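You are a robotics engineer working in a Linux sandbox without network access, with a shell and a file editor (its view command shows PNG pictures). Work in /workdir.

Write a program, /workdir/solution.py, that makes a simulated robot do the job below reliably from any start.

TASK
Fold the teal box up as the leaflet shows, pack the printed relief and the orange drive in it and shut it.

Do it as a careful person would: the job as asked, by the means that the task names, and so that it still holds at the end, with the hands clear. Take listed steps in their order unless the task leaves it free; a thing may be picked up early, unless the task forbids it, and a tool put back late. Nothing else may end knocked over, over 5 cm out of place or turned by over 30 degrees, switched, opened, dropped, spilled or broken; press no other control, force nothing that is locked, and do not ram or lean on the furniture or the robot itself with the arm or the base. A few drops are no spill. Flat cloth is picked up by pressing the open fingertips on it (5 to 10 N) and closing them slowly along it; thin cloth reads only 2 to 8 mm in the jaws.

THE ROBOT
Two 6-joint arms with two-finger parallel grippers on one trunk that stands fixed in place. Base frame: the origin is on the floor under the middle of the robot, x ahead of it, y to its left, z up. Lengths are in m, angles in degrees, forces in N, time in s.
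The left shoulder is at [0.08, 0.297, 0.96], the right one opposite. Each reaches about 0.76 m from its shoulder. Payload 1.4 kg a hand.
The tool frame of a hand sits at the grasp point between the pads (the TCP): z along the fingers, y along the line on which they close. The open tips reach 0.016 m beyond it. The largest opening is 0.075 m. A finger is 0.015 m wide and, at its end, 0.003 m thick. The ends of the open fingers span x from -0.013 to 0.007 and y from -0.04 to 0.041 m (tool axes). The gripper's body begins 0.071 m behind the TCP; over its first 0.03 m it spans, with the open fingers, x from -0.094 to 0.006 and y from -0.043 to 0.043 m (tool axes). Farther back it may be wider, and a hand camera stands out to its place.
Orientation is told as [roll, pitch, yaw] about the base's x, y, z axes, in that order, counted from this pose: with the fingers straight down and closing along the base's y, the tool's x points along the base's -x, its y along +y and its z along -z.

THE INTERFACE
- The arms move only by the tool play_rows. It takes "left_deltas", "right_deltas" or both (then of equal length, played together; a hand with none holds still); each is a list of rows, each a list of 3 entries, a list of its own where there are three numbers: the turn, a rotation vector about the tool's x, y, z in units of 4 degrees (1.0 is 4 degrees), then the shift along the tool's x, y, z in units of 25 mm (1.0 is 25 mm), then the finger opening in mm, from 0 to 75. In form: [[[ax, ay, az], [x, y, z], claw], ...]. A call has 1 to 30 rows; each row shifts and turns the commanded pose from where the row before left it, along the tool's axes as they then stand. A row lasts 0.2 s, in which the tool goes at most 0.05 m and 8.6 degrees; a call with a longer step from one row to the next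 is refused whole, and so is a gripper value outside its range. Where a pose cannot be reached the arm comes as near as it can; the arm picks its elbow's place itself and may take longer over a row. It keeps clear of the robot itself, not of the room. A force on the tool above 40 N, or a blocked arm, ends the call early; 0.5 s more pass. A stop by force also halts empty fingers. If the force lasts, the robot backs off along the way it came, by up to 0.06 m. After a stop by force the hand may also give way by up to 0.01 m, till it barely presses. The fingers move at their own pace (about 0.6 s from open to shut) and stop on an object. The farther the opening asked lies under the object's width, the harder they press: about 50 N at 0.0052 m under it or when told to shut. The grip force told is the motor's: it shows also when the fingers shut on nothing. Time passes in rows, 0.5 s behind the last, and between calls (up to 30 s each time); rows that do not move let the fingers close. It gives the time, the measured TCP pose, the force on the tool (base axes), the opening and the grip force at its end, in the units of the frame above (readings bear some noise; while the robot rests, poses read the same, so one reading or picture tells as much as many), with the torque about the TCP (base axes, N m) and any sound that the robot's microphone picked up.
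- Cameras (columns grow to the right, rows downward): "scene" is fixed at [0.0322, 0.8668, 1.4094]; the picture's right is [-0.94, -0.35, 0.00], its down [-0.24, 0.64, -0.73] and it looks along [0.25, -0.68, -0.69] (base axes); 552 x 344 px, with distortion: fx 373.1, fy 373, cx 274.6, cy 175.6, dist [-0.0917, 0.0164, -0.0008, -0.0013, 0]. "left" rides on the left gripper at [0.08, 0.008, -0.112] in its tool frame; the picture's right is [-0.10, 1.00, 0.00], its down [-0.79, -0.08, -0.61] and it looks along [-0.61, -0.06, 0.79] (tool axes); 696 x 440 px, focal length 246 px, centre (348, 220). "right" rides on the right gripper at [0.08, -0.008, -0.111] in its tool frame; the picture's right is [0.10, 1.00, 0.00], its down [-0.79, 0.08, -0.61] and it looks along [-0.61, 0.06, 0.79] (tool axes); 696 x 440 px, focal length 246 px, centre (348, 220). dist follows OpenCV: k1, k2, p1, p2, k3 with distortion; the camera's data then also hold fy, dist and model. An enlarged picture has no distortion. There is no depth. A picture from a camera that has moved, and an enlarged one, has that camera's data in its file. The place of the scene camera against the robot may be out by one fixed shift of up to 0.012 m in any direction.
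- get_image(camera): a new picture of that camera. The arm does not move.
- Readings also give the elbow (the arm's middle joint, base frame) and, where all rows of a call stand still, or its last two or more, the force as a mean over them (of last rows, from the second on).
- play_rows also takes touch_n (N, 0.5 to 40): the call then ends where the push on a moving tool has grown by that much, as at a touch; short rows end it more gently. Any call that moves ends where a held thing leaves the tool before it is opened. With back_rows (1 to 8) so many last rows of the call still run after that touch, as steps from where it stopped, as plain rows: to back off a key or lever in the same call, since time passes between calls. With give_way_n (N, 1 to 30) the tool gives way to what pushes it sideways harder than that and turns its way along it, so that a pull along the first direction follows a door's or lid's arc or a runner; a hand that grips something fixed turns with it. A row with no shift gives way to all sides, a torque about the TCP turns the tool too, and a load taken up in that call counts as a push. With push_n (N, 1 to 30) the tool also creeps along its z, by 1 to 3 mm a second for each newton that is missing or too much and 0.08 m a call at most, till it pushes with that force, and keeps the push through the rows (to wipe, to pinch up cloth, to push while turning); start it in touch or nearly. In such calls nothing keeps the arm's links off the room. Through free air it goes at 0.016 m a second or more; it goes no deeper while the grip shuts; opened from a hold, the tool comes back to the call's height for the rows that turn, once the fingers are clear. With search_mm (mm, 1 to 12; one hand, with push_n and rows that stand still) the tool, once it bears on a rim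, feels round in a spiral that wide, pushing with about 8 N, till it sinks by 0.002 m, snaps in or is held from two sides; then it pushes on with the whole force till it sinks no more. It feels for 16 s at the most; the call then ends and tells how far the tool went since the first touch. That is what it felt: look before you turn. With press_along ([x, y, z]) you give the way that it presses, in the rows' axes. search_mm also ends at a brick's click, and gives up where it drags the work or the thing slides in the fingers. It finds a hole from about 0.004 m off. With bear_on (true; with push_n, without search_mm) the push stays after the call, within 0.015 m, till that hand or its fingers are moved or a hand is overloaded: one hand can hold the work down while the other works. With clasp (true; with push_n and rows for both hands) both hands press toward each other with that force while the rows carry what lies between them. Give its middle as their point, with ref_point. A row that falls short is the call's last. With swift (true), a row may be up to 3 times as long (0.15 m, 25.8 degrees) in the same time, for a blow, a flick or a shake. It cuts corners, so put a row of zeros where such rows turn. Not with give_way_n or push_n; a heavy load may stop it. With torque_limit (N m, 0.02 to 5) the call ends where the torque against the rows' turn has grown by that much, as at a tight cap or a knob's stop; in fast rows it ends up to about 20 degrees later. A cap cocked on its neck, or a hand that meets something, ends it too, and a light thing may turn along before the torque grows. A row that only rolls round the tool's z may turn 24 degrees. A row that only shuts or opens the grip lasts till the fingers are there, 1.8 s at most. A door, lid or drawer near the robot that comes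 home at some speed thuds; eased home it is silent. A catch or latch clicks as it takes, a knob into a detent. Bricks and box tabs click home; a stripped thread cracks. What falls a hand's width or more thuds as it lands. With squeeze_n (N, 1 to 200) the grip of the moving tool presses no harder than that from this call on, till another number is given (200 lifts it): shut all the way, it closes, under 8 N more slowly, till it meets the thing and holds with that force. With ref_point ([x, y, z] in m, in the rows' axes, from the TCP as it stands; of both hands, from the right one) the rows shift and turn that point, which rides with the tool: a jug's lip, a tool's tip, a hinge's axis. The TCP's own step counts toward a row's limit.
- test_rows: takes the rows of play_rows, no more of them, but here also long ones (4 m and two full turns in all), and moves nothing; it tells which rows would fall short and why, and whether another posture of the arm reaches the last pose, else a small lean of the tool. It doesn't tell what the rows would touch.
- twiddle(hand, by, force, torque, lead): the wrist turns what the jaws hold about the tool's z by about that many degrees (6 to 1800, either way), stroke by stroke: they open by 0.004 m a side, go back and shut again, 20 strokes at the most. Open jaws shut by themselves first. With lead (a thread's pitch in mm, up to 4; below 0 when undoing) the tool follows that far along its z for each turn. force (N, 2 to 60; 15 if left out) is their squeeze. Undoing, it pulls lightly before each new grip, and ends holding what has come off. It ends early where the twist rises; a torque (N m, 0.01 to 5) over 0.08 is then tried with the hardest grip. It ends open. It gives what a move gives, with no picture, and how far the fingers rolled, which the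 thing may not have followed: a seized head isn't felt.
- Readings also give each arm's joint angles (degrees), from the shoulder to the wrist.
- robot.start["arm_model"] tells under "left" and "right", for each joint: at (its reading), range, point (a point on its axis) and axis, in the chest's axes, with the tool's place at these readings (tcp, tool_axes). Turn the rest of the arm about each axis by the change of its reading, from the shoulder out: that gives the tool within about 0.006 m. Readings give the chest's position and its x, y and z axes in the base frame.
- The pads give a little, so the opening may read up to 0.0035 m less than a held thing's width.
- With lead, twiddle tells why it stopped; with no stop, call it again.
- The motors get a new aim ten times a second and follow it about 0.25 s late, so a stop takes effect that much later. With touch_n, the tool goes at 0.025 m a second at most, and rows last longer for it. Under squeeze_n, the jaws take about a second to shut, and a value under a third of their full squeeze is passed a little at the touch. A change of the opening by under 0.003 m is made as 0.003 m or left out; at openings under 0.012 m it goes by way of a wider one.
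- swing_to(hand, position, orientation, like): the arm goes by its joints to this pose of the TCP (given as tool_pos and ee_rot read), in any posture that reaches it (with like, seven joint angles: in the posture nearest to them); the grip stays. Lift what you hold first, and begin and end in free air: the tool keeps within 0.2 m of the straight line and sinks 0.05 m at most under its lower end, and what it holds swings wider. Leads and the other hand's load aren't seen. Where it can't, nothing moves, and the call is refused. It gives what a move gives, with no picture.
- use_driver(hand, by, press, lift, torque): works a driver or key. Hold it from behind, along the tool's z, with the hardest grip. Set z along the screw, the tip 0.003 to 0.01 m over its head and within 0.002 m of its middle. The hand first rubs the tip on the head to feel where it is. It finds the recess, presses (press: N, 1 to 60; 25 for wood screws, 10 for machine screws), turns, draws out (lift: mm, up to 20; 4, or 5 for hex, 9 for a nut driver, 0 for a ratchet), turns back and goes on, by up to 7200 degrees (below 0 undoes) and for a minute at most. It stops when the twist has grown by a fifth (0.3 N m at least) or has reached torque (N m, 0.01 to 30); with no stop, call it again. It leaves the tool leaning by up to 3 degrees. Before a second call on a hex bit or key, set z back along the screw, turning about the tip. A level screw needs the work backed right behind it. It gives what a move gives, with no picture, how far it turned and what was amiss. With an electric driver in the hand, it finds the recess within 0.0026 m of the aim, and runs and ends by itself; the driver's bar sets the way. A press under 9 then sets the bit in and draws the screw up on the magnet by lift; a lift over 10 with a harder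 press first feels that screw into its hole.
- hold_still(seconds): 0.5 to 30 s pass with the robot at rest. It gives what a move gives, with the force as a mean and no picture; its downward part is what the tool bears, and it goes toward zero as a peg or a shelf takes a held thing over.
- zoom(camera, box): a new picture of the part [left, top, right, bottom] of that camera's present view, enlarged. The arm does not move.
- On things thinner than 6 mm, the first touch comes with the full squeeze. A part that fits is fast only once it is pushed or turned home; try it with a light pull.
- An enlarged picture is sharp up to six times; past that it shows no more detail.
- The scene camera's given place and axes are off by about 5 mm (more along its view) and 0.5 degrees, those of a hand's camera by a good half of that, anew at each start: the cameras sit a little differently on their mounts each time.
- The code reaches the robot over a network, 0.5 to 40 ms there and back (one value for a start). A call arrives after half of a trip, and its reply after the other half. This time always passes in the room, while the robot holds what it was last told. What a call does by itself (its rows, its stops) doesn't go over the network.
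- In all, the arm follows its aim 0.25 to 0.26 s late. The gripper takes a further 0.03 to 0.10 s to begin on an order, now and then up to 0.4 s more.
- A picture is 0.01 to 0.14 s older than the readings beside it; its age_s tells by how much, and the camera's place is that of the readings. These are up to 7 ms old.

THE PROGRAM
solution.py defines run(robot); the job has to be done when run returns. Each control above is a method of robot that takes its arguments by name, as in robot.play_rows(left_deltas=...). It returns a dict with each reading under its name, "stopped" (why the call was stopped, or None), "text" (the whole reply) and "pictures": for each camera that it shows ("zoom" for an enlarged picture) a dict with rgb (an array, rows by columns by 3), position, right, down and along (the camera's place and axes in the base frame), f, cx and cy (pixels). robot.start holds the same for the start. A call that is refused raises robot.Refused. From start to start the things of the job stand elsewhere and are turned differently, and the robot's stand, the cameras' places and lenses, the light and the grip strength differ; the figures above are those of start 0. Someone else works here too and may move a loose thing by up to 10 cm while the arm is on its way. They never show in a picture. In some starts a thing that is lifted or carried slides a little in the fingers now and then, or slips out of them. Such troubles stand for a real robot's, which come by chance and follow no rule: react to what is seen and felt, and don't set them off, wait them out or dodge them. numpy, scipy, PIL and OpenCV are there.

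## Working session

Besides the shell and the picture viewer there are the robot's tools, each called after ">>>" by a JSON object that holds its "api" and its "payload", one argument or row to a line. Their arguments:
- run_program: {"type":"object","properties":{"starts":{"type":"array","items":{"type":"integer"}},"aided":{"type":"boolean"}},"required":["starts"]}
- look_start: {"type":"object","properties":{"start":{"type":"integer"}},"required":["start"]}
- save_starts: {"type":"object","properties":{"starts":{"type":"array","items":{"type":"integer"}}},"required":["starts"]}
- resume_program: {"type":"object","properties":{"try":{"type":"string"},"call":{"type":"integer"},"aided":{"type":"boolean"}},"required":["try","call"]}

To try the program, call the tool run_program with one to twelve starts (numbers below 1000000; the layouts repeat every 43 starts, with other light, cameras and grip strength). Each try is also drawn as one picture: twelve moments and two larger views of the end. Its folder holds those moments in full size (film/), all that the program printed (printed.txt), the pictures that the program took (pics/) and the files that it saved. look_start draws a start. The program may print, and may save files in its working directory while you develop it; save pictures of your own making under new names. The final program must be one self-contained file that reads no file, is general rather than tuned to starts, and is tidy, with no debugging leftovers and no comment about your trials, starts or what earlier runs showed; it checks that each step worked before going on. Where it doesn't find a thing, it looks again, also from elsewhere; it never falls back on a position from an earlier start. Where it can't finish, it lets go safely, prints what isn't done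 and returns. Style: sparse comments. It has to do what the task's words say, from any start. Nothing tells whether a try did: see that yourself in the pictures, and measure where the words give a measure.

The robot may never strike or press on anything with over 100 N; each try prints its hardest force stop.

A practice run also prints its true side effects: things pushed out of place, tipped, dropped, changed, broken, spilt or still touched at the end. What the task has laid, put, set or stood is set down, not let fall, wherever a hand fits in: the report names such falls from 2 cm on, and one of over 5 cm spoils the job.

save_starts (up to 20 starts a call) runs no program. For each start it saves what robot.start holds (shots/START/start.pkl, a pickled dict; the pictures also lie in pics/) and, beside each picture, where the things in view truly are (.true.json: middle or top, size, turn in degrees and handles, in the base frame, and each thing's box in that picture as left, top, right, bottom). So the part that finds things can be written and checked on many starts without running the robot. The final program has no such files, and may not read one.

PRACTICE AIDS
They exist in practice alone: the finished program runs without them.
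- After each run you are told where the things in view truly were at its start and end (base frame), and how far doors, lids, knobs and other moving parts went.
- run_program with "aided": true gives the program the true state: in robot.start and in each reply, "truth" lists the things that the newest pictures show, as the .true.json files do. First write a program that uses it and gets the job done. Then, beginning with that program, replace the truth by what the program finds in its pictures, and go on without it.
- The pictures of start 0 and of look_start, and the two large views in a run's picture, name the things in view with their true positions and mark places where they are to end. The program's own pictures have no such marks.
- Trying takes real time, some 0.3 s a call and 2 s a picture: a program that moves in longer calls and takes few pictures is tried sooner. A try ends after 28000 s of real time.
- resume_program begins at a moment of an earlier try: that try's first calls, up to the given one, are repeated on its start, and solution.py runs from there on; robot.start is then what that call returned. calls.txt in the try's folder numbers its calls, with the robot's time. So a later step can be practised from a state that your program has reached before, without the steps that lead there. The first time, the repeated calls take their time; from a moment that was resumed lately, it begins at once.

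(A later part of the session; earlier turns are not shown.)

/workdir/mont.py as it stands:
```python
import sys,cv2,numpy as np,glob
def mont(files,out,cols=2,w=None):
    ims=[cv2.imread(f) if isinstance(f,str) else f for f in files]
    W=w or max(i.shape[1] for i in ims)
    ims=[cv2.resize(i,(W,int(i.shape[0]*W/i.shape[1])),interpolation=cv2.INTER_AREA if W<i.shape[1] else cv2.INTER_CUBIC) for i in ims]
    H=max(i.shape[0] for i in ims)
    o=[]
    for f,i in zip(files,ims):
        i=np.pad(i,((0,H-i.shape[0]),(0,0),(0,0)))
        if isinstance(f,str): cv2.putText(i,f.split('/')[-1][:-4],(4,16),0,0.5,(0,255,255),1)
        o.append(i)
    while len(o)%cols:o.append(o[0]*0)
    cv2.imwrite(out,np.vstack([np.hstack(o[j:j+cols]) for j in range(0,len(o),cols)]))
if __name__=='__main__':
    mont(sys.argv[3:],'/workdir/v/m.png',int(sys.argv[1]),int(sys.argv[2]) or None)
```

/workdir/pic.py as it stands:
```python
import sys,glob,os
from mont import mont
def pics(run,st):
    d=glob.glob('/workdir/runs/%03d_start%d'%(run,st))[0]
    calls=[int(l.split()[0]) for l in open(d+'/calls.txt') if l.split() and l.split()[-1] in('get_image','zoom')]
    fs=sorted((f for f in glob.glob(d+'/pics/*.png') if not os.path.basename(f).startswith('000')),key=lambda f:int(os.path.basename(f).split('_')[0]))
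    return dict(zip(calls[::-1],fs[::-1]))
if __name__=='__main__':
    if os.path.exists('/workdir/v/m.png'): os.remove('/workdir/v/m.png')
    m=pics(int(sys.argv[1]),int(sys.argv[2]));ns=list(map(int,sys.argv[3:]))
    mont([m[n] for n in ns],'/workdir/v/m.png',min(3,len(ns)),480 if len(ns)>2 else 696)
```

```bash
cd /workdir; for s in 21 16 7; do echo "== $s"; grep -v "sight\|spy" runs/119_start$s/log.txt | awk '/raise_flap side\+/{f=1} f' | head -42 | cut -c1-130; done
```

```text
== 21
105 >> raise_flap side+ t=144
109 look l 192 0.99 [388.5 150.5  -0.3] [-14.5  -2.5  -0.3] s+=0/0
114 sq in [-17.9   2.6] out [39.7  0.3] F [ 8.8 -1.2 20.8] gap 57.6 11 
116 roll in [-39.5   2. ] out [ 2.4 12.8] F [ 2.5 -1.3 17.5] gap 43.3 0 
122 look l 153 0.89 [361.  154.9  -0.8] [-14.   -2.1   0.2] s+=0/1
127 sq in [-20.7   2.2] out [40.1 -0.6] F [ 7.1 -1.4 19.5] gap 60.8 12 
128 STOP stopped in row 2 (left hand): the force on the tool passed its limit at 40 N (the readings are from after the stop); the 
Trouble: a move was cut short: stopped in row 2 (left hand): the force on the tool passed its limit at 40 N (the readings are from
128 >> recover t=174
138 look l 248 0.97 [354.6 156.3  -1. ] [-14.4  -1.7  -0. ] 
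138 >> fold_sides t=191
139 >> raise_flap side+ t=192
143 look l 188 0.97 [354.9 155.3  -1.1] [-14.1  -2.7  -0.1] s+=2/1
149 sq in [-15.4   2.8] out [39.9  0.7] F [ 7.9 -0.3 21.4] gap 55.3 12 
151 roll in [-46.7   1.3] out [ 2. 13.] F [ 3.3 -2.1 19.1] gap 50.1 11 s+=21
155 look l 97 0.46 [368.6 156.5  -0.9] [29.6 -7.5  0.1] s+=109/4
156 >> raise_flap side- t=215
Trouble: the box is not where it was expected
164 >> recover t=221
173 look l 160 0.73 [324.9 160.9  -0.9] [-14.1  -3.1   0.1] s+=111/4
173 >> fold_sides t=236
173 >> drag [380. 140.   0.] t=236
191 look l 141 0.74 [325.2 161.6  -0.8] [-13.8  -2.4   0.2] s+=109/4
191 >> drag [380. 140.   0.] t=262
208 look l 146 0.74 [325.2 161.3  -0.9] [-13.8  -2.7   0.1] s+=109/4
208 >> drag [380. 140.   0.] t=287
226 look l 149 0.72 [325.  160.9  -0.8] [-14.   -3.1   0.2] s+=108/4
226 >> drag [380. 140.   0.] t=313
244 look l 142 0.72 [325.  161.   -0.9] [-14.   -3.    0.1] s+=109/4
244 >> drag [380. 140.   0.] t=339
261 look l 152 0.73 [325.3 161.   -0.9] [-13.7  -3.    0.1] s+=108/4
261 >> drag [380. 140.   0.] t=364
279 look l 141 0.72 [325.3 161.   -0.9] [-13.7  -3.    0.1] s+=108/4
279 >> drag [380. 140.   0.] t=390
296 look l 152 0.73 [325.4 161.1  -0.9] [-13.6  -2.9   0.1] s+=108/4
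296 >> drag [380. 140.   0.] t=415
313 look l 149 0.72 [325.3 161.2  -0.8] [-13.7  -2.8   0.2] s+=108/4
Trouble: the box does not slide into place
313 >> recover t=440
322 look l 182 0.68 [325.1 161.5  -0.7] [-13.9  -2.5   0.3] s+=118/4
322 >> fold_sides t=453
322 >> drag [380. 140.   0.] t=453
== 16
68 >> raise_flap side+ t=87
72 look l 191 0.99 [323.2 140.8  -0.9] [-16.8  -1.2   0.1] s+=1/0
78 sq in [-18.6   2.2] out [39.4  0. ] F [ 6.8 -1.3 20.6] gap 58.0 12 
80 roll in [-43.4   1.8] out [-3.  11.4] F [ 1.9 -2.  18.1] gap 41.5 0 
86 look l 158 0.99 [294.  146.3  -1.8] [-16.   -0.7  -0.8] s+=0/0
92 sq in [-14.5   2.5] out [38.  0.] F [ 7.9 -0.8 20.3] gap 52.5 13 
94 roll in [-51.    1.2] out [-8.5 10.5] F [ 2.5 -2.1 21.6] gap 43.5 0 
100 look l 152 0.98 [258.5 154.1  -2.1] [-15.5  -0.9  -0.1] s+=0/0
Trouble: the box has slid away
100 >> recover t=129
109 look l 210 0.78 [257.6 156.8  -2. ] [-16.4   1.8   0. ] 
109 >> fold_sides t=145
109 >> drag [330. 140.   0.] t=145
122 look l 256 0.93 [326.9 141.   -1.6] [-17.1   1.   -0.6] 
123 >> raise_flap side+ t=163
127 look l 186 0.98 [327.7 139.1  -1.7] [-16.3  -0.9  -0.7] s+=1/0
132 sq in [-18.2   2.6] out [38.8  0.4] F [ 7.9 -0.8 20.3] gap 57.1 15 
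134 roll in [-47.6   1.5] out [-6.  11.1] F [ 1.3 -1.5 21.9] gap 42.6 0 
140 look l 153 0.98 [294.5 145.8  -2. ] [-15.5  -0.2   0. ] s+=0/0
145 sq in [-16.1   2.5] out [40.1  0. ] F [ 7.6 -1.9 19.3] gap 56.3 12 
147 roll in [-50.5   1.1] out [-10.2   9.7] F [-0.8 -5.2 25. ] gap 41.2 0 
153 look l 154 0.98 [262.9 152.2  -1.7] [-15.1   0.2  -0.7] s+=0/0
Trouble: the box has slid away
153 >> recover t=202
162 look l 230 0.86 [261.  154.7  -1.6] [-17.    2.7  -0.6] 
162 >> fold_sides t=218
162 >> drag [330. 140.   0.] t=218
175 look l 252 0.93 [324.9 140.3  -1.5] [-17.1   1.3  -0.5] 
176 >> raise_flap side+ t=236
180 look l 189 0.98 [326.  138.4  -1.6] [-16.   -0.6  -0.6] s+=2/0
184 sq in [-15.3   2.5] out [40.1  0.5] F [ 9.4 -2.4 20. ] gap 55.4 14 
186 roll in [-47.2   1.7] out [-2.6 12.3] F [ 4.  -2.2 20. ] gap 45.8 10 s+=18
192 look l 153 0.98 [293.  144.2  -1.6] [-16.   -0.8  -0.6] s+=1/2
198 sq in [-15.6   2.5] out [36. -0.] F [ 8.1 -1.4 21.9] gap 51.6 5 s+=2
200 roll in [-51.4   1.1] out [-11.2  10.2] F [ 1.8 -1.9 19.8] gap 41.2 0 
206 look l 152 0.97 [252.5 150.8  -0.8] [-15.5  -0.2  -0.8] s+=3/3
Trouble: the box has slid away
206 >> recover t=275
215 look l 209 0.79 [251.8 153.1  -0.6] [-16.2   2.1  -0.6] 
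215 >> fold_sides t=291
215 >> drag [330. 140.   0.] t=291
228 look l 239 0.88 [325.6 140.6  -1.4] [-17.4   1.6  -0.4] 
== 7
114 >> raise_flap side+ t=166
118 look l 177 0.88 [380.  139.7  -0.9] [-18.    0.7   0.1] s+=0/0
123 sq in [-27.5   2. ] out [34.  -1.9] F [ 8.5 -0.9 20.4] gap 61.6 13 
125 roll in [-45.7   0.9] out [-3.8 10.6] F [ 2.3 -2.8 17.7] gap 43.0 0 
131 look l 147 0.90 [341.2 146.6  -0.7] [-17.8   1.6   0.3] s+=0/0
Trouble: the box has slid away
131 >> recover t=187
140 look l 241 0.72 [341.4 143.2  -0.2] [-17.6  -1.8   0.8] 
140 >> fold_sides t=203
140 >> drag [380. 140.   0.] t=203
154 look l 228 0.70 [377.9 142.   -1.9] [-17.1  -0.    0.1] 
155 >> raise_flap side+ t=220
159 look l 178 0.88 [377.3 142.6  -2.2] [-17.7   0.6  -0.2] s+=0/0
163 sq in [-27.4   2.5] out [33.9 -1.6] F [ 6.6 -1.1 20.3] gap 61.4 14 
165 roll in [-44.6   1.1] out [-3. 11.] F [ 3.2 -1.5 16.8] gap 42.7 0 
169 look l 93 0.45 [382.8 138.8  -2.1] [24.8 -9.2 -0.1] s+=107/1
170 >> raise_flap side- t=242
Trouble: the box is not where it was expected
178 >> recover t=248
187 look l 116 0.47 [339.8 148.4  -1.8] [-18.2   0.4   0.2] s+=110/1
187 >> fold_sides t=264
187 >> drag [380. 140.   0.] t=264
202 look l 124 0.56 [340.1 147.9  -1.8] [-17.9  -0.1   0.2] s+=113/1
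202 >> drag [380. 140.   0.] t=287
217 look l 130 0.61 [340.3 148.1  -1.9] [-17.7   0.1   0.1] s+=114/1
217 >> drag [380. 140.   0.] t=311
230 look l 137 0.56 [340.1 148.2  -1.8] [-17.9   0.2   0.2] s+=114/1
230 >> drag [380. 140.   0.] t=333
244 look l 123 0.53 [339.8 148.   -1.9] [-18.2   0.    0.1] s+=116/1
244 >> drag [380. 140.   0.] t=356
Trouble: the box is not where it was expected
259 >> recover t=379
268 look l 125 0.58 [340.1 149.4  -1.8] [-17.9   1.4   0.2] s+=114/1
268 >> fold_sides t=391
268 >> drag [380. 140.   0.] t=391
283 look l 123 0.55 [339.7 147.9  -1.9] [-18.3  -0.1   0.1] s+=115/1
283 >> drag [380. 140.   0.] t=415
298 look l 125 0.56 [340.  147.7  -1.9] [-18.   -0.3   0.1] s+=114/1
298 >> drag [380. 140.   0.] t=438
311 look l 120 0.54 [340.  148.   -1.9] [-18.    0.    0.1] s+=115/1
311 >> drag [380. 140.   0.] t=460
Trouble: the box is not where it was expected
```

```bash
cd /workdir; cat cs.py; python3 cs.py 111 side+ wing+ | cut -c1-170; echo; python3 cs.py 119 side+ wing+ | cut -c1-170
```

```text
import re,glob,sys
for f in sorted(glob.glob('runs/%s_*/log.txt'%sys.argv[1])):
    name=None;out={};cur=''
    L=open(f).read().split('\n')
    for i,l in enumerate(L):
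        m=re.match(r'\d+ >> (\S+) ?(\S*)',l)
        if m: name=m[2] if m[1]=='raise_flap' else None;continue
        if name not in sys.argv[2:]: continue
        m=re.match(r'(\d+) look l .* \S+=(-?\d+)/(-?\d+)',l)
        if m and i+3<len(L) and ' sq ' in L[i+1]:
            m=re.match(r'(\d+) look l \d+ \S+ \[([^\]]*)\] \[[^\]]*\] \S+=(-?\d+)/(-?\d+)',l)
            if int(m[4])>2 or int(m[3])>5: continue
            g=lambda s:[float(x) for x in re.findall(r'-?\d+\.?\d*',s.split(' in ',1)[1])[:9]]
            try: a,b=g(L[i+1]),g(L[i+2]);r=re.search(r'\] \S+=(-?\d+)/(-?\d+)',L[i+3])[2]
            except Exception: continue
            out.setdefault(name,[]).append('%.1f,%.1f g%d F%d>%d:%s'%(a[1],a[3],a[8],a[6],b[6],r))
    for k,v in out.items(): print(f[5:].split('/')[0].replace('start',''),k,' | '.join(v[:7]))
111_12 side+ 2.2,0.4 g16 F24>17:0 | 2.5,0.3 g8 F23>17:2 | 2.5,0.9 g15 F23>15:12
111_12 wing+ 2.3,0.3 g16 F23>16:0 | 2.8,0.5 g16 F22>16:0 | 2.3,0.4 g15 F24>15:0 | 3.2,0.9 g15 F23>14:0 | 4.5,3.7 g5 F23>20:1 | 2.6,0.4 g16 F23>15:0 | 2.3,0.5 g16 F23>15:1
111_16 side+ 2.4,0.0 g15 F22>14:5
111_16 wing+ 2.2,0.0 g9 F22>12:0 | 2.3,-0.2 g11 F21>11:0 | 2.4,0.4 g15 F22>15:0 | 1.6,-0.9 g12 F19>13:0 | 1.4,0.9 g6 F21>22:0 | 1.9,-0.5 g8 F21>15:0 | 2.0,-0.2 g16 F21>13
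111_19 side+ 2.8,0.6 g12 F22>10:9
111_19 wing+ 2.6,0.5 g14 F21>11:10
111_21 side+ 2.0,0.0 g13 F20>12:3
111_21 wing+ 2.2,0.1 g15 F19>12:0 | 2.6,0.3 g16 F20>11:0 | 2.7,0.6 g12 F19>10:0 | 2.3,-0.0 g14 F19>10:0 | 2.3,0.3 g16 F20>11:0 | 2.1,-0.2 g12 F21>10:0 | 2.0,0.0 g15 F20>1
111_22 side+ 2.5,0.8 g11 F23>16:3
111_22 wing+ 2.1,0.3 g13 F22>14:0 | 1.4,-0.3 g17 F23>17:0 | 2.7,1.1 g14 F23>14:0 | 1.4,-0.6 g8 F22>15:0 | 2.4,0.4 g16 F22>14:0 | 1.7,-0.4 g16 F23>15:0 | 2.4,0.7 g15 F23>1
111_25 side+ 2.7,1.0 g18 F21>15:8
111_25 wing+ 2.6,1.0 g17 F22>13:10
111_26 side+ 3.7,2.0 g13 F21>11:4
111_26 wing+ 0.6,0.3 g6 F21>12:0 | 2.1,-0.5 g15 F22>10:12
111_27 side+ 3.5,2.0 g14 F23>15:0 | 2.5,0.9 g11 F22>14:4
111_27 wing+ 3.0,1.2 g16 F23>12:0 | 2.3,0.2 g15 F23>13:0 | 2.5,1.4 g16 F23>13:0 | 2.8,0.6 g12 F22>14:0 | 4.4,3.9 g11 F20>18:1 | 2.3,0.1 g16 F23>11:8
111_28 side+ 2.4,0.3 g15 F23>13:7
111_28 wing+ 3.3,1.1 g14 F21>13:0 | 1.9,-0.3 g14 F21>13:0 | 1.8,0.1 g15 F20>14:0 | 2.9,0.9 g15 F20>13:2 | 4.2,3.8 g13 F22>14:24
111_29 side+ 2.1,-0.3 g14 F20>13:7
111_29 wing+ 2.3,0.3 g16 F20>12:7
111_30 side+ 2.7,1.2 g17 F22>15:11
111_30 wing+ 2.7,0.6 g16 F23>12:10
111_31 side+ 2.2,0.5 g13 F22>14:6
111_31 wing+ 2.1,0.3 g14 F22>14:0 | 2.2,-0.1 g15 F23>13:1 | 2.6,0.9 g13 F22>10:14

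119_0 side+ 3.5,1.7 g14 F23>15:9
119_0 wing+ 3.5,1.2 g15 F23>13:9
119_12 side+ 3.6,1.5 g10 F23>16:7
119_12 wing+ 3.7,1.6 g15 F24>14:5
119_16 side+ 2.2,0.0 g12 F20>18:0 | 2.5,0.0 g13 F20>21:0 | 2.6,0.4 g15 F20>21:0 | 2.5,0.0 g12 F19>25:0 | 2.5,0.5 g14 F20>20:2 | 2.5,-0.0 g5 F21>19:3 | 2.6,-0.0 g3 F21>21:
119_19 side+ 2.4,-0.1 g15 F22>19:5
119_19 wing+ 2.8,0.4 g11 F20>19:7
119_2 side+ 3.3,0.9 g17 F22>15:8
119_2 wing+ 2.3,0.3 g11 F21>15:9
119_21 side+ 2.6,0.3 g11 F20>17:1 | 2.8,0.7 g12 F21>19:4
119_22 side+ 3.2,1.3 g12 F23>17:5
119_22 wing+ 3.7,1.7 g16 F23>15:5
119_25 side+ 3.3,1.1 g13 F21>15:9
119_25 wing+ 3.3,0.9 g16 F23>12:9
119_3 side+ 2.9,1.3 g9 F22>15:0 | 3.0,1.0 g14 F22>15:6
119_3 wing+ 3.1,1.3 g15 F23>14:9
119_5 side+ 2.4,-0.2 g12 F19>18:6
119_5 wing+ 1.9,-0.4 g12 F18>16:4
119_7 side+ 2.0,-1.9 g13 F20>17:0 | 2.5,-1.6 g14 F20>16:1
119_9 side+ 3.6,1.9 g16 F24>16:10
119_9 wing+ 2.7,0.6 g12 F23>14:10
```

```bash
cd /workdir; cat src/i_lid.py; for s in 25 5; do echo "== $s"; grep -v "sight\|spy" runs/119_start$s/log.txt | awk '/>> shut/{f=1} f' | head -70 | cut -c1-190; done
```

```text
from h_front import *


def on_lid(back, lid, r, off=1.5):
    """A point of the lid, r from its hinge and `off` outside its middle, across the back crease."""
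    return [0, 1.5] + 43 * ray(back) + r * ray(back + lid) + off * ray(back + lid - 90)


def ahead(p):
    """The same point across the front crease."""
    return np.array([-p[0] - 173.3, p[1]])


class Closer(Builder):
    """Swings the lid over and tucks its flap in."""

    def lid_needs(self):
        back, front = Crease(self, self.left, [42, 86.7], [0, 1], 1, 12), Crease(self, self.right, [-18, -86.6], [0, -1], -1, 20)
        return (self.need(self.left, [back.tips(215, 30, -36, 0), back.tips(-116, 107, -36, 0)]),
                self.need(self.right, [front.tips(-46, 110, 2, 65), front.tips(-20, 46, 0, 25, (0, -10))]))

    def steady(self):
        """Holds the box by its front wall, leaning out of the flap's way."""
        c = Crease(self, self.right, [-18, -86.6], [0, -1], -1, 10)
        self.lift(c.arm, 100)
        self.travel(c.arm, c.tips(60, 110, -35, 52))
        self.look(c.arm)
        self.go(c.arm, c.tips(-5, 70, -35, 0), c.tips(-5, 54, -35, 0))
        self.settle(c.arm)
        self.go(c.arm, *[c.tips(-5, 43, -35, 0, (0, -force)) for force in (0, 0, 2, 5, 10)], pace=4)
        self.note(c, 'steady')

    def behind_lid(self, u):
        """The back crease, with the hand leaning as far as it must to reach behind the open lid."""
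        options = [Crease(self, self.left, [u, 86.7], [0, 1], 1, lean) for lean in (0, 6, 12, 18)]
        return next((c for c in options if c.arm.margin(c.tips(235, 150, -15, 0), c.tips(245, 70, -28, 0)) > 0), options[-1])

    def raise_lid(self):
        """Lifts the lid by its flap until it stays off the table."""
        c, flap = self.behind_lid(0), self.angle('flap')

        def grip(t, r, gap, shut=None):
            roll = t + flap - 90
            return c.tips(*(on_lid(0.85 * t, 0.15 * t, 162.8, 0) + r * ray(t + flap) - gap / 2 * ray(roll)), roll, gap, shut=shut)

        self.travel(c.arm, grip(0, 85, 26))
        self.go(c.arm, grip(0, 42, 26))
        self.settle(c.arm)
        self.go(c.arm, grip(0, 16, 26), pace=12)
        self.go(c.arm, *[grip(0, 16, 3, 0)] * 4, squeeze_n=12)
        self.note(c, 'grip')
        self.go(c.arm, *[grip(t, 16, 3, 0) for t in (5, 10, 20, 30, 40, 50, 58, 65, 50, 40, 28)], pace=19)
        self.go(c.arm, *[grip(28, 16, 30)] * 3, grip(28, 55, 30), c.tips(190, 170, -10, 30))

    def swing_lid(self):
        """Pushes the lid over from behind, until the wings are between the sides."""
        c = self.behind_lid(42)
        lean = c.lean

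        def behind(back, lid):
            c.lean = lean * np.clip((126 - back - lid) / 80, 0, 1)
            return c.tips(*(on_lid(back, lid, 164, 4) - 30 * ray(max(back + lid, 59))), -36, 0)

        self.go(c.arm, c.tips(235, 150, -15, 0), c.tips(245, 70, -28, 0), c.tips(215, 30, -36, 0), behind(13, 0))
        self.go(c.arm, *[behind(*k) for k in ((22, 2), (30, 4), (42, 7), (54, 9), (66, 11), (78, 12), (90, 14), (91, 25), (91, 35))], pace=15)
        self.note(c, 'upright')
        self.go(c.arm, *[behind(91, lid) for lid in (45, 55, 63)], pace=15)
        self.note(c, 'swung')
        self.angles.update({'back': 91, 'lid': 63})

    def tuck(self):
        """The right hand takes the lid over and bends the flap in; the left one backs the box."""
        c, stop = Crease(self, self.right, [-18, -86.6], [0, -1], -1, 20), Crease(self, self.left, [-18, 86.7], [0, 1], 1)
        arm = c.arm

        def on(lid, up, roll, gap, force=0):
            return c.tips(*ahead(on_lid(90.5, lid, 141, 1.5 + up)), roll, gap, (0, -force))

        def astride(slope, flap, force=0):
            knee = on_lid(90.5, slope - 90.5, 162.8, 0)
            inner = ahead(knee - 22 * ray(slope) + 5.5 * ray(slope - 90))
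            span = ahead(knee + 22 * ray(slope + flap) + 2.5 * ray(slope + flap - 90)) - inner
            return c.tips(*inner, atan2(span[1], span[0]), norm(span), -force * ray(180 - slope))

        lid = min(self.angle('back', 'lid') - 91, 66)
        self.go(arm, on(lid, 16, -18, 65))
        self.look(arm, ('lid', 45, 80), span=20)
        self.go(arm, on(lid, 16, -18, 65), on(68, 0, -18, 65), pace=10)
        self.note(c, 'take')
        self.go(stop.arm, raised(stop.arm.goal, 15), stop.tips(45, 100, -30, 0), stop.tips(35, 30, -12, 0), stop.tips(25, 6, -12, 0))
        self.settle(stop.arm)
        self.go(stop.arm, stop.tips(6, 5, -12, 0), stop.tips(6, -3, -12, 0), *[stop.tips(6, -2, -12, 0, (0, -k)) for k in (3, 8, 15)], pace=5)
        self.note(stop, 'stop')
        self.go(arm, on(68, 2, 2, 65))
        self.look(arm, ('lid', 60, 78))
        rest = bent = min(self.angle('flap'), 70)
        self.go(arm, on(68, 2, 2, 65), astride(159, rest - 12))
        for flap, force in ((102, 4), (108, 5.5), (114, 7), (120, 8.5)):
            self.go(arm, *[astride(160, a, force * (a - rest) / (flap - rest)) for a in np.linspace(bent, flap, int((flap - bent) / 7) + 2)],
                    *[astride(slope, flap, force) for slope in (160, 163, 166, 169, 171)], squeeze_n=30)
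            self.note(c, 'tuck')
            if arm.miss()[2] < 6:
                self.go(arm, on(81, 4, -30, 40), on(82, 3, -15, 36), on(90, 2, 0, 30, 2), *[on(90, 0, 0, 30, 8)] * 3, pace=6)
                self.note(c, 'pressed')
                self.hold(8)
                break
            self.go(arm, astride(166, flap, force), astride(160, flap, force))
            bent = flap
        else:
            self.go(arm, astride(159, rest - 12), on(68, 2, 2, 65))
        self.go(stop.arm, stop.tips(8, 0, -12, 0), stop.tips(16, 5, -12, 0), stop.tips(50, 60, -12, 0), stop.tips(90, 130, -12, 0))
        self.go(arm, arm.goal, raised(arm.goal, 30), on(55, 25, -10, 65), pace=10)

    def shut(self):
        left, right = self.arms
        self.angles.setdefault('back', 0)
        if self.setbacks:
            self.travel(right, Crease(self, right, [-18, -86.6], [0, -1], -1, 10).tips(70, 120, -35, 52))
            shapes = combinations(back=range(0, 91, 10), lid=range(0, 97, 8))
            self.look(right, [k for k in shapes if k['lid'] < k['back'] + 25], span=40)
        if self.angle('back', 'lid') < 70:
            self.stage(*self.lid_needs())
        for _ in range(5):
            slope = self.angle('back', 'lid')
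            if slope > 174:
                return
            if slope < 125:
                self.steady()
                if slope < 5:
                    self.lift(left, 100)
                    self.travel(left, self.crease('flap')[0].tips(-45, 75, 0, 75))
                    self.look(left, ('flap', 30, 100))
                    self.raise_lid()
                    self.look(left, combinations(back=range(0, 45, 3), lid=(0, 6)))
                    if self.angle('back', 'lid') < 5:
                        self.lift(right, 100)
                        continue
                self.swing_lid()
                out = -self.box[:3, 1]
                self.go(right, right.goal, *[pose(k * out + h * Z) @ right.goal for k, h in ((10, 8), (50, 30), (60, 90))])
            self.tuck()
            self.hold(3)
            self.look(right, combinations(back=(78, 84, 89), lid=range(45, 97, 3)))
        raise Trouble('the lid does not stay shut')
== 25
750 >> shut t=1179
750 >> steady t=1179
754 look r 240 0.62 [394.7 150.5   1.5] [11.7  1.5  0.5] 
758 steady in [-4.6 47.3] out [-4.6 47.3] F [0.1 0.4 9.9] gap 0.0 35 fla=56
762 look l 196 0.79 [391.8 148.9   1.7] [8.8 1.9 0.7] fla=56/56
762 >> raise_lid t=1193
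768 grip in [212.8  16.7] out [214.8  15.3] F [-1.9 -1.3  0.4] gap 2.4 14 top=87 inn=92
772 look l 256 0.68 [391.8 142.9   1.1] [7.8 0.9 1.1] bac=8/0 lid=1/-1
772 >> swing_lid t=1210
774 upright in [-71.9 153.3] out [-71.9 153.3] F [-1.4  1.8  0. ] gap 0.0 0 lid=27 top=91 inn=88
775 swung in [-116.   113.1] out [-116.   113.1] F [-0.5  3.6  4.8] gap 0.0 0 lid=56
776 >> tuck t=1222
779 look r 166 0.68 [394.6 127.8  -0.5] [12.6  0.8  0.5] lid=54/56 top=83/91 inn=96/88
780 take in [-44.9 105.9] out [16.7 84.4] F [-0.3  0.   1.6] gap 65.2 0 lid=66 fla=52 bac=91
784 stop in [ 9.6 -0.5] out [ 9.6 -0.5] F [-1.5  0.4 16.1] gap 0.0 0 
791 look r 158 0.64 [394.3 126.7  -0.4] [11.3 -0.3  0.6] lid=64/65 top=83/91 inn=96/88
793 tuck in [-38.4  80. ] out [-15.4  56.1] F [-0.5 -2.2  0.2] gap 33.2 1 be-=89 lid=83 fla=96 bac=86
795 tuck in [-39.7  84.2] out [-18.1  58.9] F [ 0.4 -3.7  1.5] gap 33.2 1 fla=101
797 tuck in [-42.9  84.2] out [-24.5  60. ] F [ 0.5 -3.3  1. ] gap 30.4 1 fla=115
799 tuck in [-45.6  87.6] out [-28.7  62.4] F [ 0.1 -2.8  0.7] gap 30.4 0 lid=81 fla=123
808 look r 112 0.60 [395.7 128.5  -0.3] [12.7 -0.5  0.7] bac=82/77 lid=56/62 be-=94/89 fla=54/69 top=83/91 inn=96/88
808 >> tuck t=1265
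811 look r 110 0.56 [397.2 129.1  -0.2] [14.2  0.1  0.8] lid=50/60 be-=94/89 fla=54/69 bac=82/73 top=83/91 inn=96/88
812 take in [-43.  106.5] out [18.3 85.3] F [-0.5 -0.1  0.5] gap 64.8 0 lid=71 fla=69 w+=94
816 stop in [10.6 -0.5] out [10.6 -0.5] F [-2.6 -0.1 15.2] gap 0.0 0 
819 look r 131 0.57 [393.4 128.6  -0.6] [10.4 -0.4  0.4] lid=77/71 fla=57/69 top=83/91 inn=96/88
821 tuck in [-41.   83.9] out [-16.4  58.1] F [ 0.6 -0.8  0.5] gap 35.6 0 lid=83 fla=104
823 tuck in [-41.6  85.5] out [-20.4  60.5] F [-0.2 -1.4  0.6] gap 32.8 1 fla=112
825 tuck in [-42.5  85. ] out [-24.3  61.2] F [ 0.7 -2.7  1.7] gap 30.0 1 fla=121
827 tuck in [-49.6  93.3] out [-33.9  68.7] F [ 0.6 -0.7  0.3] gap 29.2 1 lid=76 fla=131
834 look r 108 0.57 [395.3 130.1  -0.2] [13.3  0.1  0.8] bac=76/76 lid=63/61 be-=94/89 fla=58/75 top=83/91 inn=96/88
834 >> tuck t=1304
837 look r 101 0.54 [397.7 129.9  -0.4] [15.7 -0.1  0.6] lid=60/61 be-=94/89 fla=59/75 top=83/91 inn=96/88
838 take in [-44.2 106.4] out [17.  85.1] F [-0.2  0.2 -0.3] gap 64.8 0 lid=72 fla=75
842 stop in [ 9.3 -0.3] out [ 9.3 -0.3] F [-1.   0.4 13.8] gap 0.0 0 
Trouble: the box is not where it was expected
849 >> recover t=1320
855 >> shut t=1333
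858 look r 253 0.67 [395.1 111.6  -0.5] [13.1  2.6  0.5] bac=54/52 lid=43/45 fla=59/75 top=83/91 inn=96/88
858 >> steady t=1337
862 look r 292 0.72 [395.4 111.5  -0.5] [13.4  2.5  0.5] fla=59/75 top=83/91 inn=96/88
867 steady in [-3.7 48.7] out [-3.7 48.7] F [-0.8 -1.6 13.4] gap 0.0 0 lid=45 bac=52
867 >> swing_lid t=1347
869 upright in [-75.4 154.5] out [-75.4 154.5] F [ 0.1 -0.3  1. ] gap 0.0 0 lid=61
870 swung in [-106.   152.4] out [-106.   152.4] F [ 0.1  8.7 13.3] gap 0.0 0 w+=92 top=93 inn=86 fe+=91 be+=97
871 >> tuck t=1360
878 look r 124 0.61 [407.2 119.5 -21.9] [6.2 2.5 0.1] lid=59/67 fla=58/76 bac=91/83 top=83/94 inn=96/85
879 take in [-33.2  95.9] out [28.8 76.9] F [1.6 0.3 1. ] gap 64.8 0 lid=76 s-=91 bac=83 w+=94 be+=89
881 stop in [25.1  0.6] out [25.1  0.6] F [-0.2  1.9 16.2] gap 0.0 0 lid=71 bac=90
884 look r 141 0.48 [417.2 127.5 -27.3] [ 8.2 -3.5  0.7] lid=69/69 fla=58/76 top=83/94 inn=96/85
886 tuck in [-43.7  86.9] out [-21.1  61. ] F [-0.6 -0.3  1.8] gap 34.4 0 lid=49 bac=72
888 tuck in [-47.3  92. ] out [-28.5  67.1] F [-0.1  1.2  0.3] gap 31.2 0 
890 tuck in [-49.5  96.1] out [-32.4  70. ] F [-0.1  0.   0.8] gap 31.2 0 
892 tuck in [-52.9 101.8] out [-39.   77.1] F [0.3 0.5 1.5] gap 28.4 0 
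899 look r 165 0.62 [414.6 121.5 -25.8] [9.6 2.5 1.2] bac=84/51 lid=95/47 fla=58/75 top=83/94 inn=96/85
The box is folded, packed and shut.
== 5
755 >> shut t=1163
755 >> steady t=1163
759 look r 219 0.56 [373.7 141.4   0.8] [-19.3   2.4  -0.2] 
763 steady in [-5.8 47.6] out [-5.8 47.6] F [0.1 1.  8.4] gap 0.0 25 top=91 inn=88 fla=49
767 look l 194 0.60 [370.8 138.7   0.6] [-22.2  -0.3  -0.4] fla=49/49 top=83/93 inn=96/86
767 >> raise_lid t=1176
769 STOP 
left hand out of reach, approached as far as the arm can: row 1 (row 1: joint 4 at its end (1 is at the shoulder); short by 0.004 m and 1.0 degrees)
right_tool_pos: [0.3754, 0.0514, 0.7994]
right_ee_
Trouble: a move was cut short: out of reach
769 >> recover t=1180
773 STOP 
left hand out of reach, approached as far as the arm can: row 3 (row 3: joint 4 at its end (1 is at the shoulder); short by 0.009 m and 0.0 degrees)
right_tool_pos: [0.3189, -0.4281, 0.9492]
right_ee
While drawing back: a move was cut short: out of reach
773 >> shut t=1188
776 look r 233 0.58 [373.3 140.4   0.9] [-19.7   2.4  -0.1] bac=0/0 lid=1/0 top=83/94 inn=96/85
776 >> steady t=1192
780 look r 222 0.55 [372.  140.4   0.9] [-21.    2.4  -0.1] top=83/94 inn=96/85
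784 steady in [-6.  47.2] out [-6.  47.2] F [0.8 1.4 9.1] gap 0.0 20 top=94 inn=85
785 STOP 
left hand out of reach, approached as far as the arm can: row 2 (row 2: joint 4 at its end (1 is at the shoulder); short by 0.02 m and 0.0 degrees)
right_tool_pos: [0.3747, 0.0503, 0.7988]
right_ee_r
Trouble: a move was cut short: out of reach
785 >> recover t=1202
790 STOP 
left hand out of reach, approached as far as the arm can: row 3 (row 3: joint 4 at its end (1 is at the shoulder); short by 0.009 m and 0.0 degrees)
right_tool_pos: [0.3147, -0.4294, 0.9455]
right_ee
While drawing back: a move was cut short: out of reach
790 >> shut t=1211
793 look r 227 0.59 [372.7 139.4   0.8] [-20.3   1.4  -0.2] bac=1/0 lid=0/-0 top=83/94 inn=96/85
793 >> steady t=1215
797 look r 222 0.59 [372.6 140.    0.9] [-20.4   2.   -0.1] top=83/94 inn=96/85
801 steady in [-7.5 46.1] out [-7.5 46.1] F [-1.3 -0.1 10.5] gap 0.0 20 
802 STOP 
left hand out of reach, approached as far as the arm can: row 2 (row 2: joint 4 at its end (1 is at the shoulder); short by 0.023 m and 1.0 degrees)
right_tool_pos: [0.3749, 0.0511, 0.7984]
right_ee_
Trouble: a move was cut short: out of reach
QUIT
```

```bash
cd /workdir; for s in 22 12 9 19 0 2; do echo "== $s"; grep -v "sight\|spy" runs/119_start$s/log.txt | awk '/>> swing_lid/{f=1} f' | head -30 | cut -c1-150 | grep -v ">>\|upright"; done; python3 pic.py 119 25 779 791 808 899
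```

```text
== 22
730 swung in [-119.9  109.1] out [-119.9  109.1] F [0.7 0.6 1.3] gap 0.0 0 lid=61
734 look r 152 0.61 [379.  129.9  -3.1] [11.  -4.1 -1.1] lid=59/60 top=83/92 inn=96/87
735 take in [-51.2  99. ] out [10.4 78. ] F [0.3 0.2 0.6] gap 65.1 0 bac=91 lid=66
739 stop in [ 5.1 -1. ] out [ 5.1 -1. ] F [-1.8  0.6 15.1] gap 0.0 0 
742 look r 162 0.63 [382.6 129.2  -2.4] [14.6 -4.8 -0.4] lid=64/65 top=83/92 inn=96/87
744 tuck in [-37.2  72.7] out [-13.2  48.3] F [ 0.  -3.6  2. ] gap 34.2 1 lid=82 fla=107
745 pressed in [-33.8  52.1] out [-5. 52.] F [ 0.3  0.1 10.9] gap 28.8 0 be-=89 bac=87 be+=89 lid=93 fla=86
751 look r 197 0.78 [382.2 123.8  -2.6] [14.2 -7.2 -0.6] bac=85/87 lid=95/93 top=83/92 inn=96/87 fla=60/86
The box is folded, packed and shut.
== 12
749 swung in [-120.2  108.6] out [-120.2  108.6] F [-1.6  1.   1.4] gap 0.0 44 lid=60
753 look r 169 0.63 [372.4 125.4   0.6] [14.4  3.4  0.6] lid=58/60 top=83/91 inn=96/88
754 take in [-46.9 102. ] out [14.7 81. ] F [0.6 0.6 0.8] gap 65.1 0 bac=91 lid=66
758 stop in [ 7.5 -2. ] out [ 7.5 -2. ] F [-0.9  0.3 14.5] gap 0.0 44 
761 look r 151 0.56 [373.8 125.2   0.7] [15.8  3.2  0.7] lid=64/66 top=83/91 inn=96/88
763 tuck in [-37.3  74.3] out [-12.3  49.2] F [ 0.3 -2.9  1.4] gap 35.4 1 bac=88 lid=84 fla=97
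764 pressed in [-32.2  51.7] out [-3.  51.5] F [ 0.1  0.6 10.8] gap 29.2 0 be-=89 be+=89 lid=93 fla=86
770 look r 157 0.76 [370.6 124.1   0.7] [12.6  3.1  0.7] bac=90/87 lid=97/93 top=83/91 inn=96/88 be+=95/89 fla=56/86
The box is folded, packed and shut.
== 9
681 swung in [-117.4  109.2] out [-117.4  109.2] F [0.  1.4 0.3] gap 0.0 39 lid=62
685 look r 127 0.74 [406.9 139.9  -6.5] [16.9  6.9  0.5] lid=60/62 top=83/94 inn=96/85
686 take in [-45.7  97.7] out [15.8 76.6] F [-1.2  0.5  1.5] gap 65.0 0 bac=91 fro=89 lid=70
690 stop in [6.7 2.8] out [6.7 2.8] F [-1.4 -0.5 16.4] gap 0.0 38 
693 look r 131 0.65 [405.4 138.5  -6.4] [15.4  5.5  0.6] lid=68/70 top=83/94 inn=96/85
695 tuck in [-38.4  74.6] out [-14.6  49.9] F [-1.2 -3.3  2.7] gap 34.3 1 be-=90 bac=86 lid=86 be+=90 fla=100
696 pressed in [-34.4  54.1] out [-5.7 53.7] F [ 0.6  0.2 13. ] gap 28.7 0 lid=93 fla=86
702 look r 116 0.99 [403.3 134.2  -5.6] [13.3  5.2  1.4] bac=89/87 lid=96/93 be-=98/89 top=83/95 inn=96/84 be+=98/89 fla=55/86
The box is folded, packed and shut.
== 19
764 swung in [-113.7  105.8] out [-113.7  105.8] F [1.  0.5 0.2] gap 0.0 42 lid=61
768 look r 187 0.70 [374.8 146.    1.4] [-11.2   1.    0.4] lid=59/61 top=83/88 inn=96/91
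769 take in [-44.   98.1] out [17.3 77.4] F [2.  1.8 0.7] gap 64.7 0 bac=91 lid=68
773 stop in [10.3 -0.5] out [10.3 -0.5] F [ 0.1 -1.2 15.9] gap 0.0 43 
776 look r 161 0.68 [373.  146.2   1.8] [-13.    1.2   0.8] lid=63/67 top=83/88 inn=96/91
778 tuck in [-35.8  74.7] out [-11.9  50.5] F [-0.2 -2.9  0.1] gap 34.0 0 bac=86 be-=89 be+=89 lid=84 fla=91
779 pressed in [-28.6  48.3] out [ 0.4 48.3] F [1.3 0.1 9.2] gap 29.0 0 top=90 lid=93 fla=85
785 look r 152 0.72 [375.2 147.5   1.6] [-10.8   2.5   0.6] bac=91/87 lid=95/94 be-=98/89 top=83/90 be+=97/89 inn=96/90 fla=54/85
The box is folded, packed and shut.
== 0
746 swung in [-118.5  112.3] out [-118.5  112.3] F [2.  0.3 0.8] gap 0.0 39 lid=59
750 look r 175 0.71 [382.4 124.4  -0.6] [ 7.4 -0.6 -0.6] lid=56/58 top=83/94 inn=96/85
751 take in [-49.1  98.6] out [12.2 77.7] F [0.  0.2 1.2] gap 64.8 1 bac=91 lid=67
754 stop in [ 8.8 -0.6] out [ 8.8 -0.6] F [ 0.7 -0.4 13.8] gap 0.0 38 
757 look r 157 0.64 [381.  125.6  -0.2] [ 5.   0.6 -0.2] lid=64/67 top=83/94 inn=96/85
759 tuck in [-37.  70.] out [-12.8  45.8] F [-0.6 -3.6  1.7] gap 34.3 1 lid=83 fla=103
760 pressed in [-34.1  48.2] out [-4.  48.2] F [-0.7  0.   9.7] gap 30.1 0 bac=87 be+=89 be-=89 lid=93 fla=86
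766 look r 151 0.89 [379.5 122.3  -0.1] [ 4.5 -0.7 -0.1] bac=91/87 lid=93/93 be+=98/89 top=83/95 inn=96/85 fla=56/85
The box is folded, packed and shut.
== 2
632 swung in [-116.5  106.4] out [-116.5  106.4] F [1.  1.2 1.2] gap 0.0 0 lid=63
636 look r 169 0.73 [386.7 125.6  -3.8] [4.7 2.6 0.2] lid=61/63 top=83/91 inn=96/88
637 take in [-46.8  98.3] out [14.7 77.4] F [0.4 0.  0.2] gap 64.9 0 bac=91 lid=67
641 stop in [9.8 1.6] out [9.8 1.6] F [-1.1 -1.  16.7] gap 0.0 0 
644 look r 158 0.70 [386.2 125.4  -3.5] [4.2 2.4 0.5] lid=64/66 top=83/91 inn=96/88
646 tuck in [-39.   73.5] out [-14.3  48.1] F [-1.1 -4.   2.6] gap 35.4 0 bac=88 lid=84 fla=101
647 pressed in [-33.1  51.9] out [-3.9 51.7] F [-0.4 -0.5 11.3] gap 29.2 0 be-=89 be+=89 lid=93 fla=86
653 look r 172 0.79 [383.5 121.6  -3.3] [ 1.5 -0.4  0.7] bac=90/87 lid=95/93 top=83/92 inn=96/88 be-=95/89 be+=99/89 fla=58/86
The box is folded, packed and shut.
```

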